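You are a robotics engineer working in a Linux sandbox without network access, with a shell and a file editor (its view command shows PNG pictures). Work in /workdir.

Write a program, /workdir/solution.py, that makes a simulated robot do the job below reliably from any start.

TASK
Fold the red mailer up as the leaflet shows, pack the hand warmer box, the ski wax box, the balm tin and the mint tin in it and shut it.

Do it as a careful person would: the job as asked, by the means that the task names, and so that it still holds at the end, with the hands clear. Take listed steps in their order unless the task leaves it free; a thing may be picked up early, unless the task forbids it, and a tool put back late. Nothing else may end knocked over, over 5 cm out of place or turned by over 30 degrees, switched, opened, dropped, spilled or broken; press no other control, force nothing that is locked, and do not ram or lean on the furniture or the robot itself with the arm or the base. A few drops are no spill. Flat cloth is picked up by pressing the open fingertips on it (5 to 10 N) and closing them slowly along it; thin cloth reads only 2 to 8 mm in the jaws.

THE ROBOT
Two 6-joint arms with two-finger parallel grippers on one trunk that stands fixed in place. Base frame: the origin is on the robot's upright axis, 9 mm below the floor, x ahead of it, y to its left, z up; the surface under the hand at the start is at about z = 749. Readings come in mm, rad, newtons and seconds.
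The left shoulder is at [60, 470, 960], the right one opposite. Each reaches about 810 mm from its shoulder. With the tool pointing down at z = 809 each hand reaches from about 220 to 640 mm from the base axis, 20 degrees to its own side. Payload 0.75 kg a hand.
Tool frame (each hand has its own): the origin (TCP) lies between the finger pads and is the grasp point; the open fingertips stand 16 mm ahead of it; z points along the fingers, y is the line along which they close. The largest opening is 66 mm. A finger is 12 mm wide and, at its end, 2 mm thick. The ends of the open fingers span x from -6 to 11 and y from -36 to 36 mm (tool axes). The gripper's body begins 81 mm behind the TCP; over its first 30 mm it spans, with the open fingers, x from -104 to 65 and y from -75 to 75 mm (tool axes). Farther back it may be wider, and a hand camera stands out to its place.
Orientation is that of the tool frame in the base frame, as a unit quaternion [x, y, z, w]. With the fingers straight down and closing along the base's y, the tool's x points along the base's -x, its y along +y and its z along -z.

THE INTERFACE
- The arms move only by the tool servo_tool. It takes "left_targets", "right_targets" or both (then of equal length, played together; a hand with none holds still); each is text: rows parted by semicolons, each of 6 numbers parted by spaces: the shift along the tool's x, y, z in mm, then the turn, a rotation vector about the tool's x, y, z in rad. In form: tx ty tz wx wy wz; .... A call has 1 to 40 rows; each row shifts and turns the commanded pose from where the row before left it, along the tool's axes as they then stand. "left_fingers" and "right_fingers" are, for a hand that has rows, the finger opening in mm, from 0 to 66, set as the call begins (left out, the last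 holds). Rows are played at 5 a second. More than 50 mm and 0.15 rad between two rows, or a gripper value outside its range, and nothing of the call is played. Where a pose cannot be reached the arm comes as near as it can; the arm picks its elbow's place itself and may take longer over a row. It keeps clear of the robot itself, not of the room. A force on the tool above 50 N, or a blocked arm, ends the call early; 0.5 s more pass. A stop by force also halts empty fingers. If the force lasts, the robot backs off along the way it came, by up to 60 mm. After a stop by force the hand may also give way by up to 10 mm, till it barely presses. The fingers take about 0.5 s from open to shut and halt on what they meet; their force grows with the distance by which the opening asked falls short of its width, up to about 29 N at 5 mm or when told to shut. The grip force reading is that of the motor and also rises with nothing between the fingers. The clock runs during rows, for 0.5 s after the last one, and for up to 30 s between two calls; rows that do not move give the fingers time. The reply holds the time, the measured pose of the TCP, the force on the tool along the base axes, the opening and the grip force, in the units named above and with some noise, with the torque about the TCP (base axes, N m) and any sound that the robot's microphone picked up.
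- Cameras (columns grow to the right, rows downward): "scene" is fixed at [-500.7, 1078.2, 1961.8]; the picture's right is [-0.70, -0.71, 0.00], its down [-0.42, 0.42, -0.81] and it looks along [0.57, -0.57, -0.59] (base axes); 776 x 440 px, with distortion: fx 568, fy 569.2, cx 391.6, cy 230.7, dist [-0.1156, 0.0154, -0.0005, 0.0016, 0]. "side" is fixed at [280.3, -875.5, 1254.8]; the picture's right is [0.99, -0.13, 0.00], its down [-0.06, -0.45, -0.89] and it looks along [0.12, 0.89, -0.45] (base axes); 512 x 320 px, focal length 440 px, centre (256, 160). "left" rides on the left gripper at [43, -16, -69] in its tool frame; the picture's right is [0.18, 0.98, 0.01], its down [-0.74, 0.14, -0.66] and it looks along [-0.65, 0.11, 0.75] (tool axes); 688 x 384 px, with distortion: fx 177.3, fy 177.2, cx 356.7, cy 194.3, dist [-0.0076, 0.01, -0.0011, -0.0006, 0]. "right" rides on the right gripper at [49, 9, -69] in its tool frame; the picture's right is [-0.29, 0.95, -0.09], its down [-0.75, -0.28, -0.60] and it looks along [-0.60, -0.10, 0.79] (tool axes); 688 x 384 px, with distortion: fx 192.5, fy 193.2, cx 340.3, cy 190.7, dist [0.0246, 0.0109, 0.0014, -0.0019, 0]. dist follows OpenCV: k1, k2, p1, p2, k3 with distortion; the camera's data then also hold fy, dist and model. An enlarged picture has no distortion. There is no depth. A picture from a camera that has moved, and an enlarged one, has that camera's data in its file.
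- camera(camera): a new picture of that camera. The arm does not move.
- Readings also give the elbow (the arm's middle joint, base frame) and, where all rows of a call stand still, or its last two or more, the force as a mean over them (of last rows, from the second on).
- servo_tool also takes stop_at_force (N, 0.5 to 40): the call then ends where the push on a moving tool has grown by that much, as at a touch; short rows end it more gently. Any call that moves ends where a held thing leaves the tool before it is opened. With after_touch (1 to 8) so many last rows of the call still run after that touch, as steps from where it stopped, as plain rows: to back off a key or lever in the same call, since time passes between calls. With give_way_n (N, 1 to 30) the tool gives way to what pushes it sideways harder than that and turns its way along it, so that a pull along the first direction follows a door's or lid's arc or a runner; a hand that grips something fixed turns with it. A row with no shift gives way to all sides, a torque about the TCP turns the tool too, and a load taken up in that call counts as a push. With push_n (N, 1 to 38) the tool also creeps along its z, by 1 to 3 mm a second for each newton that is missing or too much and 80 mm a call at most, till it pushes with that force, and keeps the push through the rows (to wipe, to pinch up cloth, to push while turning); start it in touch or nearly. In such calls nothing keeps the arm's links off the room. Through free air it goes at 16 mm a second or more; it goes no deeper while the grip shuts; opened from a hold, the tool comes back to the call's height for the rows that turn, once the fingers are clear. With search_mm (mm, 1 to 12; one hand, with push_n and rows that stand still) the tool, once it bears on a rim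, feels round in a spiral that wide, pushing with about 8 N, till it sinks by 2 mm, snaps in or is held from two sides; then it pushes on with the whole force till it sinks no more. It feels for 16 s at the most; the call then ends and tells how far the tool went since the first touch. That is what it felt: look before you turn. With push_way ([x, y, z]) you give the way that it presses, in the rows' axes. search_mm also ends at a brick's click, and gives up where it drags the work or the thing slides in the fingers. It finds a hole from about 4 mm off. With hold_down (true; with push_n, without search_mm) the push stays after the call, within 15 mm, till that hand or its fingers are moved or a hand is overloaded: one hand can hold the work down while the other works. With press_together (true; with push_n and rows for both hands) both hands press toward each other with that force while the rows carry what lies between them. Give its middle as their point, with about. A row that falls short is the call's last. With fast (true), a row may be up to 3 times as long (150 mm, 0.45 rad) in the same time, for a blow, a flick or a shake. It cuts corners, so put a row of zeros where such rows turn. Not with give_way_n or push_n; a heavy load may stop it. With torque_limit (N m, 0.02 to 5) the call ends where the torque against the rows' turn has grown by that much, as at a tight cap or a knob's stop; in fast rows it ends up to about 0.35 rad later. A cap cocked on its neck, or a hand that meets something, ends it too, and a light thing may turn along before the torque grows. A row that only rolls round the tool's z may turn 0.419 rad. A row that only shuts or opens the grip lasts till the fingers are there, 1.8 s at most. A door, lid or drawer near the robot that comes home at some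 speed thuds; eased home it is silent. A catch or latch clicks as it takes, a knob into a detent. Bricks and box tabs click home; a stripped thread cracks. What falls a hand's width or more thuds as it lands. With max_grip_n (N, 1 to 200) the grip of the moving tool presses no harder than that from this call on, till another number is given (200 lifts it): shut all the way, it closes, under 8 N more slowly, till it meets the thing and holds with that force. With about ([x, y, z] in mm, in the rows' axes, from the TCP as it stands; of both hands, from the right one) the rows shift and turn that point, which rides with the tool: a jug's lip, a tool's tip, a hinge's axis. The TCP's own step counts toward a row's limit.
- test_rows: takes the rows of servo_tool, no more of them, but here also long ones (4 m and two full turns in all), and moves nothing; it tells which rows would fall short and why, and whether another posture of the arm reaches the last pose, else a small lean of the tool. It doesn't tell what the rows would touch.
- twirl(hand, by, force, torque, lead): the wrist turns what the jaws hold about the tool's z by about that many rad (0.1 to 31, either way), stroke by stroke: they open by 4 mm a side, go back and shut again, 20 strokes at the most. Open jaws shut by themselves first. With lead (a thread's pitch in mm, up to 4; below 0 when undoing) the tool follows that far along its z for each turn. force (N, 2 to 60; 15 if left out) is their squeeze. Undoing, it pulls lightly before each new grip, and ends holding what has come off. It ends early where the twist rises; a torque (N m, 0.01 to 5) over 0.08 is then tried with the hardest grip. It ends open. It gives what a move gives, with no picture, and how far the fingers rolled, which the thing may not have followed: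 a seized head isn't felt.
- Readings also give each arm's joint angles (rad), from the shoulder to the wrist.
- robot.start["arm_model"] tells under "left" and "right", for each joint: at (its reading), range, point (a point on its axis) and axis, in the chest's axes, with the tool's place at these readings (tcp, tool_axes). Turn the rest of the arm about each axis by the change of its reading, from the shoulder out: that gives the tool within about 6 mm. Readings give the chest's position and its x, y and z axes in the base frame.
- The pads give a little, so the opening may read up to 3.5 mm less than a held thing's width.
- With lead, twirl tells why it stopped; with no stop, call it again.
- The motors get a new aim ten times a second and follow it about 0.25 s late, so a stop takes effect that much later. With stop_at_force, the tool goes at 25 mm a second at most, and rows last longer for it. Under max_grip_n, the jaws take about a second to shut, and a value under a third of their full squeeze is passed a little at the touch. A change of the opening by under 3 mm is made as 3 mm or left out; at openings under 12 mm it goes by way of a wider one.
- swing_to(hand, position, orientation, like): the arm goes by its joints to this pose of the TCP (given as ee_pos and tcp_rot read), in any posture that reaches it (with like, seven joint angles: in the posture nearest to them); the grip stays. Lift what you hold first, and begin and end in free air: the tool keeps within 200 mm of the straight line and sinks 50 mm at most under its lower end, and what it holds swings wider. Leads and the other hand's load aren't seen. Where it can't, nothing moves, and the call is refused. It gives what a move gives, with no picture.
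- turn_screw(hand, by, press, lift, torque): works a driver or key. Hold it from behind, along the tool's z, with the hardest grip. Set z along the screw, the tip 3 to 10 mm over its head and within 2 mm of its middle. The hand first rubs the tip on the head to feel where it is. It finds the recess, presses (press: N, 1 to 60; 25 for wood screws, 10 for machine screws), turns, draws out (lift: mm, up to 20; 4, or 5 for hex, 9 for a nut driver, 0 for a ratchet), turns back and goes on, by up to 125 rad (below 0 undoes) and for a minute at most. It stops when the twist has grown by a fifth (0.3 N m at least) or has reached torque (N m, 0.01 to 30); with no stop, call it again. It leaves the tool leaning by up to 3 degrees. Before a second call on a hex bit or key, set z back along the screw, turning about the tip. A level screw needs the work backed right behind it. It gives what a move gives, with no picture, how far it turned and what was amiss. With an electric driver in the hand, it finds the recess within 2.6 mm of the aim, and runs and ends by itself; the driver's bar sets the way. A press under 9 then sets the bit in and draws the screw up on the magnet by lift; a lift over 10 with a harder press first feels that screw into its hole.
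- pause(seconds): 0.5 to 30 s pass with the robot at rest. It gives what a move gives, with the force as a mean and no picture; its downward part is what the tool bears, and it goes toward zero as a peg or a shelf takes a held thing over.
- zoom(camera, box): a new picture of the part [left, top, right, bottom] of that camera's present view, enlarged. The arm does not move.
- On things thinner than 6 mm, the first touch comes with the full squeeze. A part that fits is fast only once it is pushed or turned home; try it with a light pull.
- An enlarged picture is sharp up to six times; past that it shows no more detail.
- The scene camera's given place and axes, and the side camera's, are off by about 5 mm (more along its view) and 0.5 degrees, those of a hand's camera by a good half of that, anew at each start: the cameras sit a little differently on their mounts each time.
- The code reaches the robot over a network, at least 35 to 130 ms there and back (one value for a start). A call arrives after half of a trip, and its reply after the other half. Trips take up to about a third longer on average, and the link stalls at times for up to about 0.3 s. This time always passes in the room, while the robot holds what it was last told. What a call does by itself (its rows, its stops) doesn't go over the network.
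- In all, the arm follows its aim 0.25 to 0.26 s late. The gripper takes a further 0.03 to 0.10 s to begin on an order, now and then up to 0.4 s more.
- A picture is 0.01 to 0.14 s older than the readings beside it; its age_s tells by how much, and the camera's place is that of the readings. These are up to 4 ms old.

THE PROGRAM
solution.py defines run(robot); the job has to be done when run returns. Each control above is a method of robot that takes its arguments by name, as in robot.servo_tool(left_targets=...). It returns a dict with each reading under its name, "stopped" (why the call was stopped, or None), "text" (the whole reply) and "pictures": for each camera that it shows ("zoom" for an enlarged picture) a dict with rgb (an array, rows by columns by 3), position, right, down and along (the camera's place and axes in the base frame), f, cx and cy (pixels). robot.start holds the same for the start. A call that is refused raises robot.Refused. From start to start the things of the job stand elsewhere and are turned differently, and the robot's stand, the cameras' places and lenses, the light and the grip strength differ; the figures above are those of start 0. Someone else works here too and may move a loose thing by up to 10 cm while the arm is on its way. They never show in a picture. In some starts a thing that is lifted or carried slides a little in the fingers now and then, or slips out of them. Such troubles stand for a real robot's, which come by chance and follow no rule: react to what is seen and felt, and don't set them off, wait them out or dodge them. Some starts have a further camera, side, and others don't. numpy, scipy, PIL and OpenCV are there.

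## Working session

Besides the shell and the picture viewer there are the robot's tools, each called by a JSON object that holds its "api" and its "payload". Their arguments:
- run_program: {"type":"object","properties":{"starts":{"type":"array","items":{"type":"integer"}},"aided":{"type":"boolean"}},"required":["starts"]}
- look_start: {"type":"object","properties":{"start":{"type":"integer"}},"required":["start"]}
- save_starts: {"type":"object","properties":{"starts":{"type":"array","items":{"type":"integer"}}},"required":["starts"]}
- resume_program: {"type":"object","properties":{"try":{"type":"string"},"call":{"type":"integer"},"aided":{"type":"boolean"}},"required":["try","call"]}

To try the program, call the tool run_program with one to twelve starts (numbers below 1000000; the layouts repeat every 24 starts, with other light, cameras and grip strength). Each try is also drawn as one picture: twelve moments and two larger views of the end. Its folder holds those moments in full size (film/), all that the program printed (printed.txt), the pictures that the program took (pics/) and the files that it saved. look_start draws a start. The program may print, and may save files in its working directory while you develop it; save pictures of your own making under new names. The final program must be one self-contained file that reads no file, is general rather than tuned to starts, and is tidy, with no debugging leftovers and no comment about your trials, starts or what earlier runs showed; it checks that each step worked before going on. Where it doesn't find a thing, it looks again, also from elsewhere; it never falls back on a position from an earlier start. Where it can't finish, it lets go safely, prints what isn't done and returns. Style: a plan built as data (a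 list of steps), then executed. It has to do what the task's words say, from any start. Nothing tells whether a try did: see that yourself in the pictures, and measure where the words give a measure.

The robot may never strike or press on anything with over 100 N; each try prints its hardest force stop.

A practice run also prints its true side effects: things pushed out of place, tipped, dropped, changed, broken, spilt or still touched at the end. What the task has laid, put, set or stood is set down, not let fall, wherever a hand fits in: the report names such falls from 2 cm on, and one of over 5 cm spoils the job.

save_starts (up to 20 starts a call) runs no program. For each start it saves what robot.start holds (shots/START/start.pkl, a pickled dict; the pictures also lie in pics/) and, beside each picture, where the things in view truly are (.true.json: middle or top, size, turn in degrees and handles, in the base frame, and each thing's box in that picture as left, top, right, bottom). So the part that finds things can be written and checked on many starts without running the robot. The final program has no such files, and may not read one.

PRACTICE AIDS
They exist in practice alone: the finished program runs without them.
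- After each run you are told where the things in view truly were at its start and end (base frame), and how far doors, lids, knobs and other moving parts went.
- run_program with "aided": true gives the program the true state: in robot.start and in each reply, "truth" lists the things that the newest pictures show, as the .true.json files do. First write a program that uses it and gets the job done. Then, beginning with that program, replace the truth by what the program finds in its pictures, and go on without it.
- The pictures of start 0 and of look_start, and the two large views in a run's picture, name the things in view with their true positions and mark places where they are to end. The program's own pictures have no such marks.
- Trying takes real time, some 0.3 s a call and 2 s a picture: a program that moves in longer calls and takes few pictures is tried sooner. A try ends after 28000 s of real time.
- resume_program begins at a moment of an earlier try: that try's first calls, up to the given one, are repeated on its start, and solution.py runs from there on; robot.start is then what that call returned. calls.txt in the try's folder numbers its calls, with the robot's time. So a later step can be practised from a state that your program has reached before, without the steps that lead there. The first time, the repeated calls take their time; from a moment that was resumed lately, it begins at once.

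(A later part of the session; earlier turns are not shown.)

{"api": "run_program", "payload": {"starts": [3,16,8,14], "aided": true}}

```text
start 3: the program ran to its end; ended at 1513 s after 857 calls; force stops 0; side effects: none; picture: runs/058_start3/film.png
truly, at the start (base frame, mm): red mailer middle [484.0, -8.0, 751.0], turned 97.0 degrees; hand warmer box middle [451.0, -288.0, 758.0], turned -178.0 degrees; red mailer inside top [480.0, -8.0, 753.0], turned 97.0 degrees; ski wax box middle [323.0, -206.0, 759.0], turned 161.0 degrees; balm tin middle [354.0, 217.0, 759.0], turned -26.0 degrees; mint tin middle [427.0, 309.0, 758.0], turned -39.0 degrees; red mailer right back ear middle [392.0, 95.0, 751.0], turned to 0.0 degrees (shut 90.0, open 0.0); red mailer right wall top middle [466.0, 146.0, 751.0], turned to -0.0 degrees (shut 90.0, open 0.0); red mailer right inner wall middle [462.0, 177.0, 751.0], turned to 0.0 degrees (shut 90.0, open 0.0); red mailer right outer wall middle [470.0, 114.0, 751.0], turned to -0.0 degrees (shut 90.0, open 0.0); red mailer right lid wing middle [313.0, 76.0, 751.0], turned to 0.0 degrees (shut 90.0, open 0.0); red mailer left lid wing middle [337.0, -129.0, 751.0], turned to 0.0 degrees (shut 90.0, open 0.0); red mailer right front ear middle [549.0, 113.0, 751.0], turned to -0.0 degrees (shut 90.0, open 0.0); red mailer back wall middle [403.0, -17.0, 751.0], turned to -0.0 degrees (shut 90.0, open 0.0); red mailer lid middle [325.0, -26.0, 751.0], turned to -0.0 degrees (shut 90.0, open 0.0); red mailer left back ear middle [418.0, -129.0, 751.0], turned to 0.0 degrees (shut 90.0, open 0.0)
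truly, at the end (base frame, mm): red mailer middle [484.0, -16.0, 751.0], turned 95.0 degrees; hand warmer box middle [398.0, -410.0, 758.0], turned -179.0 degrees; red mailer inside top [480.0, -16.0, 753.0], turned 95.0 degrees; ski wax box middle [518.0, -412.0, 759.0], turned 180.0 degrees; balm tin middle [519.0, 415.0, 759.0], turned -82.0 degrees; mint tin middle [420.0, 412.0, 758.0], turned 0.0 degrees; red mailer left inner wall middle [501.0, -201.0, 751.0], turned to -0.0 degrees (shut 90.0, open 0.0); red mailer left wall top middle [498.0, -170.0, 751.0], turned to -0.0 degrees (shut 90.0, open 0.0); red mailer left front ear middle [573.0, -120.0, 751.0], turned to 0.0 degrees (shut 90.0, open 0.0); red mailer left outer wall middle [495.0, -138.0, 751.0], turned to 0.0 degrees (shut 90.0, open 0.0); red mailer left back ear middle [416.0, -135.0, 751.0], turned to 0.1 degrees (shut 90.0, open 0.0); red mailer front wall middle [564.0, -8.0, 751.0], turned to -0.0 degrees (shut 90.0, open 0.0); red mailer left lid wing middle [334.0, -134.0, 751.0], turned to 0.1 degrees (shut 90.0, open 0.0); red mailer back wall middle [403.0, -23.0, 751.0], turned to 0.0 degrees (shut 90.0, open 0.0); red mailer lid middle [325.0, -31.0, 751.0], turned to 0.0 degrees (shut 90.0, open 0.0); red mailer right front ear middle [552.0, 104.0, 751.0], turned to 0.0 degrees (shut 90.0, open 0.0)
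truly, parts that move: red mailer right back ear turns from 90 (shut) to 0 (open) degrees: 0 at the start, 0 to 0 on the way, 0 at the end; red mailer right wall top turns from 90 (shut) to 0 (open) degrees: -0 at the start, -0 to -0 on the way, -0 at the end; red mailer right inner wall turns from 90 (shut) to 0 (open) degrees: 0 at the start, 0 to 0 on the way, -0 at the end; red mailer right outer wall turns from 90 (shut) to 0 (open) degrees: -0 at the start, -0 to -0 on the way, 0 at the end; red mailer right lid wing turns from 90 (shut) to 0 (open) degrees: 0 at the start, 0 to 0 on the way, 0 at the end; red mailer left lid wing turns from 90 (shut) to 0 (open) degrees: 0 at the start, 0 to 0.1 on the way, 0.1 at the end; red mailer right front ear turns from 90 (shut) to 0 (open) degrees: -0 at the start, -0 to -0 on the way, 0 at the end; red mailer back wall turns from 90 (shut) to 0 (open) degrees: -0 at the start, -0 to -0 on the way, 0 at the end

start 16: the program ran to its end; ended at 460 s after 291 calls; force stops 0; side effects: none; picture: runs/058_start16/film.png
truly, at the start (base frame, mm): red mailer middle [315.0, -32.0, 733.0], turned -66.0 degrees; hand warmer box middle [335.0, 385.0, 740.0], turned -29.0 degrees; red mailer inside top [319.0, -31.0, 735.0], turned -66.0 degrees; ski wax box middle [444.0, -364.0, 741.0], turned -51.0 degrees; balm tin middle [597.0, -126.0, 741.0], turned -103.0 degrees; mint tin middle [362.0, 194.0, 740.0], turned -106.0 degrees; red mailer right outer wall middle [365.0, -144.0, 733.0], turned to -0.0 degrees (shut 90.0, open 0.0); red mailer right front ear middle [289.0, -167.0, 733.0], turned to -0.0 degrees (shut 90.0, open 0.0); red mailer right wall top middle [379.0, -173.0,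 733.0], turned to -0.0 degrees (shut 90.0, open 0.0); red mailer right back ear middle [433.0, -102.0, 733.0], turned to 0.0 degrees (shut 90.0, open 0.0); red mailer front wall middle [242.0, -65.0, 733.0], turned to 0.0 degrees (shut 90.0, open 0.0); red mailer right inner wall middle [392.0, -202.0, 733.0], turned to -0.0 degrees (shut 90.0, open 0.0); red mailer back wall middle [389.0, 1.0, 733.0], turned to -0.0 degrees (shut 90.0, open 0.0); red mailer right lid wing middle [503.0, -61.0, 733.0], turned to 0.0 degrees (shut 90.0, open 0.0); red mailer lid middle [461.0, 33.0, 733.0], turned to -0.0 degrees (shut 90.0, open 0.0); red mailer left outer wall middle [265.0, 80.0, 733.0], turned to -0.0 degrees (shut 90.0, open 0.0)
truly, at the end (base frame, mm): red mailer middle [315.0, -32.0, 733.0], turned -66.0 degrees; hand warmer box middle [335.0, 385.0, 740.0], turned -29.0 degrees; red mailer inside top [318.0, -30.0, 735.0], turned -66.0 degrees; ski wax box middle [393.0, -414.0, 741.0], turned 0.0 degrees; balm tin middle [494.0, -416.0, 741.0], turned -94.0 degrees; mint tin middle [464.0, 405.0, 740.0], turned 0.0 degrees; red mailer right inner wall middle [391.0, -202.0, 733.0], turned to -0.0 degrees (shut 90.0, open 0.0); leaflet middle [636.0, 346.0, 864.0], turned -102.0 degrees; red mailer right wall top middle [378.0, -173.0, 733.0], turned to -0.0 degrees (shut 90.0, open 0.0); red mailer right front ear middle [289.0, -167.0, 733.0], turned to 0.0 degrees (shut 90.0, open 0.0); red mailer right outer wall middle [365.0, -144.0, 733.0], turned to 0.0 degrees (shut 90.0, open 0.0); red mailer left inner wall middle [239.0, 138.0, 733.0], turned to -0.0 degrees (shut 90.0, open 0.0); red mailer left lid wing middle [418.0, 127.0, 733.0], turned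 to 0.0 degrees (shut 90.0, open 0.0); red mailer left back ear middle [341.0, 103.0, 733.0], turned to 0.0 degrees (shut 90.0, open 0.0); red mailer left wall top middle [251.0, 109.0, 733.0], turned to -0.0 degrees (shut 90.0, open 0.0); red mailer left outer wall middle [265.0, 80.0, 733.0], turned to 0.0 degrees (shut 90.0, open 0.0)
truly, parts that move: red mailer right outer wall turns from 90 (shut) to 0 (open) degrees: -0 at the start, -0 to -0 on the way, 0 at the end; red mailer right front ear turns from 90 (shut) to 0 (open) degrees: -0 at the start, -0 to -0 on the way, 0 at the end; red mailer right wall top turns from 90 (shut) to 0 (open) degrees: -0 at the start, -0 to -0 on the way, -0 at the end; red mailer right back ear turns from 90 (shut) to 0 (open) degrees: 0 at the start, 0 to 0 on the way, 0 at the end; red mailer front wall turns from 90 (shut) to 0 (open) degrees: 0 at the start, 0 to 0.9 on the way, 0 at the end; red mailer right inner wall turns from 90 (shut) to 0 (open) degrees: -0 at the start, -0 to -0 on the way, -0 at the end; red mailer back wall turns from 90 (shut) to 0 (open) degrees: -0 at the start, -0 to -0 on the way, -0 at the end; red mailer right lid wing turns from 90 (shut) to 0 (open) degrees: 0 at the start, 0 to 0 on the way, 0 at the end

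start 8: the program ran to its end; ended at 456 s after 285 calls; force stops 0; side effects: none; picture: runs/058_start8/film.png
truly, at the start (base frame, mm): red mailer middle [418.0, 45.0, 733.0], turned 154.0 degrees; hand warmer box middle [248.0, 269.0, 741.0], turned -88.0 degrees; red mailer inside top [416.0, 42.0, 735.0], turned 154.0 degrees; ski wax box middle [503.0, -327.0, 741.0], turned 179.0 degrees; balm tin middle [425.0, 207.0, 741.0], turned -140.0 degrees; mint tin middle [333.0, -374.0, 740.0], turned -142.0 degrees; red mailer tuck flap middle [314.0, -165.0, 733.0], turned to -0.0 degrees (shut 90.0, open 0.0); red mailer right front ear middle [352.0, 166.0, 733.0], turned to -0.0 degrees (shut 90.0, open 0.0); red mailer left lid wing middle [439.0, -144.0, 733.0], turned to 0.0 degrees (shut 90.0, open 0.0); red mailer lid middle [347.0, -98.0, 733.0], turned to -0.0 degrees (shut 90.0, open 0.0); red mailer front wall middle [454.0, 117.0, 733.0], turned to 0.0 degrees (shut 90.0, open 0.0); red mailer right outer wall middle [308.0, 100.0, 733.0], turned to -0.0 degrees (shut 90.0, open 0.0); red mailer right wall top middle [279.0, 114.0, 733.0], turned to -0.0 degrees (shut 90.0, open 0.0); red mailer right inner wall middle [251.0, 128.0, 733.0], turned to -0.0 degrees (shut 90.0, open 0.0); red mailer left back ear middle [484.0, -75.0, 733.0], turned to 0.0 degrees (shut 90.0, open 0.0); red mailer back wall middle [382.0, -27.0, 733.0], turned to -0.0 degrees (shut 90.0, open 0.0)
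truly, at the end (base frame, mm): red mailer middle [430.0, 35.0, 733.0], turned 154.0 degrees; hand warmer box middle [359.0, 412.0, 741.0], turned 0.0 degrees; red mailer inside top [428.0, 32.0, 735.0], turned 154.0 degrees; ski wax box middle [442.0, -410.0, 741.0], turned 180.0 degrees; balm tin middle [262.0, 410.0, 741.0], turned -40.0 degrees; mint tin middle [333.0, -374.0, 740.0], turned -142.0 degrees; leaflet middle [614.0, 323.0, 864.0], turned -67.0 degrees; red mailer tuck flap middle [326.0, -175.0, 733.0], turned to 0.0 degrees (shut 90.0, open 0.0); red mailer right front ear middle [364.0, 156.0, 733.0], turned to 0.4 degrees (shut 90.0, open 0.0); red mailer left lid wing middle [452.0, -153.0, 733.0], turned to 0.0 degrees (shut 90.0, open 0.0); red mailer right inner wall middle [263.0, 118.0, 733.0], turned to -0.0 degrees (shut 90.0, open 0.0); red mailer lid middle [360.0, -108.0, 733.0], turned to -0.0 degrees (shut 90.0, open 0.0); red mailer right wall top middle [291.0, 104.0, 733.0], turned to -0.0 degrees (shut 90.0, open 0.0); red mailer right outer wall middle [320.0, 89.0, 733.0], turned to 0.2 degrees (shut 90.0, open 0.0); red mailer front wall middle [465.0, 107.0, 733.0], turned to 0.2 degrees (shut 90.0, open 0.0); red mailer right lid wing middle [267.0, -62.0, 733.0], turned to 0.0 degrees (shut 90.0, open 0.0)
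truly, parts that move: red mailer tuck flap turns from 90 (shut) to 0 (open) degrees: -0 at the start, -0 to -0 on the way, 0 at the end; red mailer right front ear turns from 90 (shut) to 0 (open) degrees: -0 at the start, -0 to 0.4 on the way, 0.4 at the end; red mailer left lid wing turns from 90 (shut) to 0 (open) degrees: 0 at the start, 0 to 0 on the way, 0 at the end; red mailer lid turns from 90 (shut) to 0 (open) degrees: -0 at the start, -0 to -0 on the way, -0 at the end; red mailer front wall turns from 90 (shut) to 0 (open) degrees: 0 at the start, 0 to 1 on the way, 0.2 at the end; red mailer right outer wall turns from 90 (shut) to 0 (open) degrees: -0 at the start, -0 to 0.2 on the way, 0.2 at the end; red mailer right wall top turns from 90 (shut) to 0 (open) degrees: -0 at the start, -0 to -0 on the way, -0 at the end; red mailer right inner wall turns from 90 (shut) to 0 (open) degrees: -0 at the start, -0 to -0 on the way, -0 at the end

start 14: the program ran to its end; ended at 514 s after 309 calls; force stops 0; side effects: none; picture: runs/058_start14/film.png
truly, at the start (base frame, mm): red mailer middle [357.0, 6.0, 735.0], turned -93.0 degrees; hand warmer box middle [453.0, -316.0, 741.0], turned -24.0 degrees; red mailer inside top [361.0, 6.0, 736.0], turned -93.0 degrees; ski wax box middle [340.0, -300.0, 742.0], turned 87.0 degrees; balm tin middle [326.0, 293.0, 742.0], turned -116.0 degrees; mint tin middle [445.0, 304.0, 742.0], turned -64.0 degrees; red mailer left wall top middle [364.0, 161.0, 735.0], turned to -0.0 degrees (shut 90.0, open 0.0); red mailer left outer wall middle [363.0, 128.0, 735.0], turned to -0.0 degrees (shut 90.0, open 0.0); red mailer left inner wall middle [366.0, 192.0, 735.0], turned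 to -0.0 degrees (shut 90.0, open 0.0); red mailer left back ear middle [441.0, 115.0, 735.0], turned to 0.0 degrees (shut 90.0, open 0.0); red mailer left front ear middle [283.0, 122.0, 735.0], turned to -0.0 degrees (shut 90.0, open 0.0); red mailer left lid wing middle [521.0, 102.0, 735.0], turned to 0.0 degrees (shut 90.0, open 0.0); red mailer back wall middle [438.0, 2.0, 735.0], turned to -0.0 degrees (shut 90.0, open 0.0); red mailer front wall middle [277.0, 10.0, 735.0], turned to 0.0 degrees (shut 90.0, open 0.0); red mailer lid middle [516.0, -1.0, 735.0], turned to -0.0 degrees (shut 90.0, open 0.0); red mailer right front ear middle [273.0, -103.0, 735.0], turned to -0.0 degrees (shut 90.0, open 0.0)
truly, at the end (base frame, mm): red mailer middle [356.0, 6.0, 735.0], turned -92.0 degrees; hand warmer box middle [396.0, -410.0, 741.0], turned 179.0 degrees; red mailer inside top [360.0, 6.0, 736.0], turned -92.0 degrees; ski wax box middle [276.0, -410.0, 742.0], turned -180.0 degrees; balm tin middle [294.0, 411.0, 742.0], turned -106.0 degrees; mint tin middle [392.0, 411.0, 742.0], turned 0.0 degrees; red mailer left inner wall middle [363.0, 192.0, 735.0], turned to 0.0 degrees (shut 90.0, open 0.0); red mailer right inner wall middle [348.0, -180.0, 735.0], turned to -0.0 degrees (shut 90.0, open 0.0); red mailer left wall top middle [362.0, 161.0, 735.0], turned to 0.0 degrees (shut 90.0, open 0.0); red mailer right wall top middle [349.0, -149.0, 735.0], turned to 0.0 degrees (shut 90.0, open 0.0); red mailer left outer wall middle [361.0, 128.0, 735.0], turned to 0.2 degrees (shut 90.0, open 0.0); red mailer left front ear middle [281.0, 122.0, 735.0], turned to 0.4 degrees (shut 90.0, open 0.0); red mailer right outer wall middle [351.0, -116.0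, 735.0], turned to 0.2 degrees (shut 90.0, open 0.0); red mailer right front ear middle [272.0, -103.0, 735.0], turned to 0.3 degrees (shut 90.0, open 0.0); red mailer left back ear middle [439.0, 115.0, 735.0], turned to 0.1 degrees (shut 90.0, open 0.0); red mailer right back ear middle [430.0, -110.0, 735.0], turned to 0.0 degrees (shut 90.0, open 0.0)
truly, parts that move: red mailer left wall top turns from 90 (shut) to 0 (open) degrees: -0 at the start, -0 to -0 on the way, 0 at the end; red mailer left outer wall turns from 90 (shut) to 0 (open) degrees: -0 at the start, -0 to 0.2 on the way, 0.2 at the end; red mailer left inner wall turns from 90 (shut) to 0 (open) degrees: -0 at the start, -0 to -0 on the way, 0 at the end; red mailer left back ear turns from 90 (shut) to 0 (open) degrees: 0 at the start, 0 to 0.1 on the way, 0.1 at the end; red mailer left front ear turns from 90 (shut) to 0 (open) degrees: -0 at the start, -0 to 0.4 on the way, 0.4 at the end; red mailer left lid wing turns from 90 (shut) to 0 (open) degrees: 0 at the start, 0 to 0 on the way, 0 at the end; red mailer back wall turns from 90 (shut) to 0 (open) degrees: -0 at the start, -0 to -0 on the way, 0 at the end; red mailer front wall turns from 90 (shut) to 0 (open) degrees: 0 at the start, 0 to 0.7 on the way, 0.7 at the end
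```

```bash
cd /workdir && ls && wc -l src/* && cat w.sh mk.sh
```

```text
__pycache__
exp
f2.sh
f24.sh
l.sh
last
mk.sh
pics
runs
shots
solution.py
src
src_old
src_v1
src_v2
start0
tools
v.sh
w.sh
  121 src/10_kin.py
  116 src/20_model.py
   79 src/25_grips.py
  101 src/30_arms.py
  213 src/35_rig.py
  107 src/40_views.py
  276 src/45_sight.py
  213 src/50_survey.py
   68 src/55_mover.py
  183 src/57_handler.py
  179 src/60_folds.py
  122 src/65_packer.py
   51 src/70_plan.py
 1829 total
# w.sh RUN START [from-call] : compact log
cd /workdir; for s in $2; do echo == $s; grep -v '^   carry\|^ spot\|  moved\|^   let_go\|^   release' runs/$1_start$s/log.txt | grep -v "${4:-zzzz}" | awk -v c=${3:-0} '{ if (match($0,/ c[0-9]+/) && substr($0,RSTART+2,RLENGTH-2)+0>=c) p=1; if (p||c==0) print }' | sed 's/\[ */[/g; s/  */ /g; s/-0\([ )]\)/0\1/g' | cut -c1-200; done
#!/bin/bash
cd /workdir; for f in src/*.py "$@"; do cat $f; printf '\n\n'; done > solution.py; python3 -m py_compile solution.py
```

```bash
cd /workdir && ./w.sh 058 "14" | head -120
```

```text
== 14
# cal [3.7 0.6 0.3]
 glance v38 0.00
 crank c173 l e[-0. 1.2 -2.6] w65.8 d(0 0 0) 
 crank c174 l e[1.7 0.5 -0.1] w65.8 d(-2 -1 -1) 
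 crank c175 l e[1.2 1.1 -0.7] w65.5 d(-2 -1 -1) 
 crank c176 l e[1.4 2. -0.5] w60.3 d(-2 0 0) 
 crank c177 l e[0.7 -0.2 -2.2] w51.8 d(-1 2 0) 
 crank c178 l e[1.5 -0.4 0.5] w65.8 d(-1 0 0) 
 crank c179 l e[-0.6 1.1 0.1] w65.8 d(-1 0 0) 
# crank c188 t288 v39:2 cpu1 (360 5 -93) d(0 0 0) F=1
 glance v41 0.00
 crank c194 r e[0.2 -0.8 -0.9] w65.8 d(0 0 0) 
 crank c195 r e[-0.5 -0. 1.8] w65.5 d(3 -1 0) 
 crank c196 r e[-1.5 0. 2.1] w65.8 d(3 -1 0) 
 crank c197 r e[-1.2 -0. 1.9] w63.7 d(3 0 0) 
 crank c198 r e[-0.5 0.1 -0.6] w52.9 d(3 1 -1) 
 crank c199 r e[-1.1 -2.7 2.3] w66.0 d(3 1 0) 
 crank c200 r e[-0.2 -2.3 -0.3] w66.0 d(3 1 0) 
# crank c208 t325 v42:2 cpu1 (359 8 -92) d(1 -1 0) F=0
 glance v44 0.00
 crank c213 l e[0.8 0.8 0.4] w65.8 d(1 -1 0) 
 crank c214 l e[1. 0.3 0.3] w65.8 d(0 -1 -1) 
 crank c215 l e[0.4 1.3 -0.9] w65.5 d(0 -1 -1) 
 crank c216 l e[0.5 2.3 -0.6] w61.6 d(0 0 -1) 
 crank c217 l e[0.1 0.3 -2.3] w52.7 d(2 1 -1) 
 crank c218 l e[2.8 -0.1 0.3] w65.5 d(-1 0 -1) 
 crank c219 l e[-0. -0.5 0.1] w65.5 d(-1 0 -1) 
# crank c227 t358 v45:2 cpu1 (358 7 -92) d(-1 0 -1) F=-1
 glance v47 0.00
 crank c232 l e[0.8 0.6 -1.3] w65.5 d(-1 0 -1) 
 crank c233 l e[0.9 0.2 0.1] w65.5 d(-1 0 -1) 
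 crank c234 l e[0.9 1. -0.5] w65.5 d(-1 0 -1) 
 crank c235 l e[0.5 0.6 -1.4] w60.0 d(-2 1 -1) 
 crank c236 l e[0.7 -1.2 -2.4] w51.5 d(-1 2 -1) 
 crank c237 l e[1.3 -0.1 0.6] w65.5 d(-1 -1 -1) 
 crank c238 l e[-0.7 -0.4 -0.6] w65.5 d(-1 -1 -1) 
# crank c251 t405 v48:3 cpu4 (359 6 -92) d(1 -1 -1) F=0
 glance v51 0.00
 crank c256 l e[0.5 -0.7 0.6] w65.5 d(1 -1 -1) 
 crank c257 l e[0.5 -1.2 -0.3] w65.5 d(1 -1 -1) 
 crank c258 l e[0.7 -0.4 -1.2] w65.5 d(0 -1 -1) 
 crank c259 l e[0.6 1.3 -1.1] w60.3 d(0 0 -1) 
 crank c260 l e[1. -0.8 -1.7] w52.0 d(0 1 -1) 
 crank c261 l e[-1.2 -1.7 0.9] w65.8 d(3 1 0) 
 crank c262 l e[-0.6 -0.1 -1. ] w66.0 d(3 1 0) 
# crank c270 t442 v52:2 cpu1 (358 8 -93) d(0 0 0) F=1
 glance v54 0.00
 crank c274 l e[0.2 -0. -1.7] w66.0 d(0 0 0) 
 crank c275 l e[0.9 0.2 0.1] w66.0 d(0 0 0) 
 crank c276 l e[1.8 1.1 -0.8] w65.8 d(-1 0 0) 
 crank c277 l e[0.8 1.9 -1. ] w61.6 d(-1 1 0) 
 crank c278 l e[0.7 -0.1 -2.2] w52.9 d(0 2 0) 
 crank c279 l e[1.6 -0.4 -0.2] w65.8 d(-1 1 0) 
 crank c280 l e[0.4 -2.2 -1.8] w66.0 d(0 1 0) 
# crank c288 t476 v55:2 cpu1 (358 8 -93) d(0 1 0) F=-1
 glance v57 0.00
 crank c293 l e[-2.1 0.6 -1.2] w66.0 d(0 1 0) 
 crank c294 l e[-0. 0.5 0.6] w66.0 d(-1 1 -1) 
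 crank c295 l e[-0.2 0.1 -0.5] w66.0 d(-1 1 -1) 
 crank c296 l e[-0.5 1.9 -0.9] w59.3 d(-1 2 -1) 
 crank c297 l e[1.1 -0.6 -0.4] w53.6 d(-1 2 -1) 
 crank c298 l e[1.4 1. 0. ] w66.0 d(-2 -2 -1) 
 crank c299 l e[0.2 0.1 -0.4] w66.0 d(-2 -2 -1) 
# crank c308 t511 v58:2 cpu1 (360 6 -92) d(0 0 -1) F=1
## Not done: fold the front wall up; fold the back wall up; fold the left ears in; fold the right ears in; raise the right side wall and roll it in; raise the left side wall and roll it in; pack the h
```

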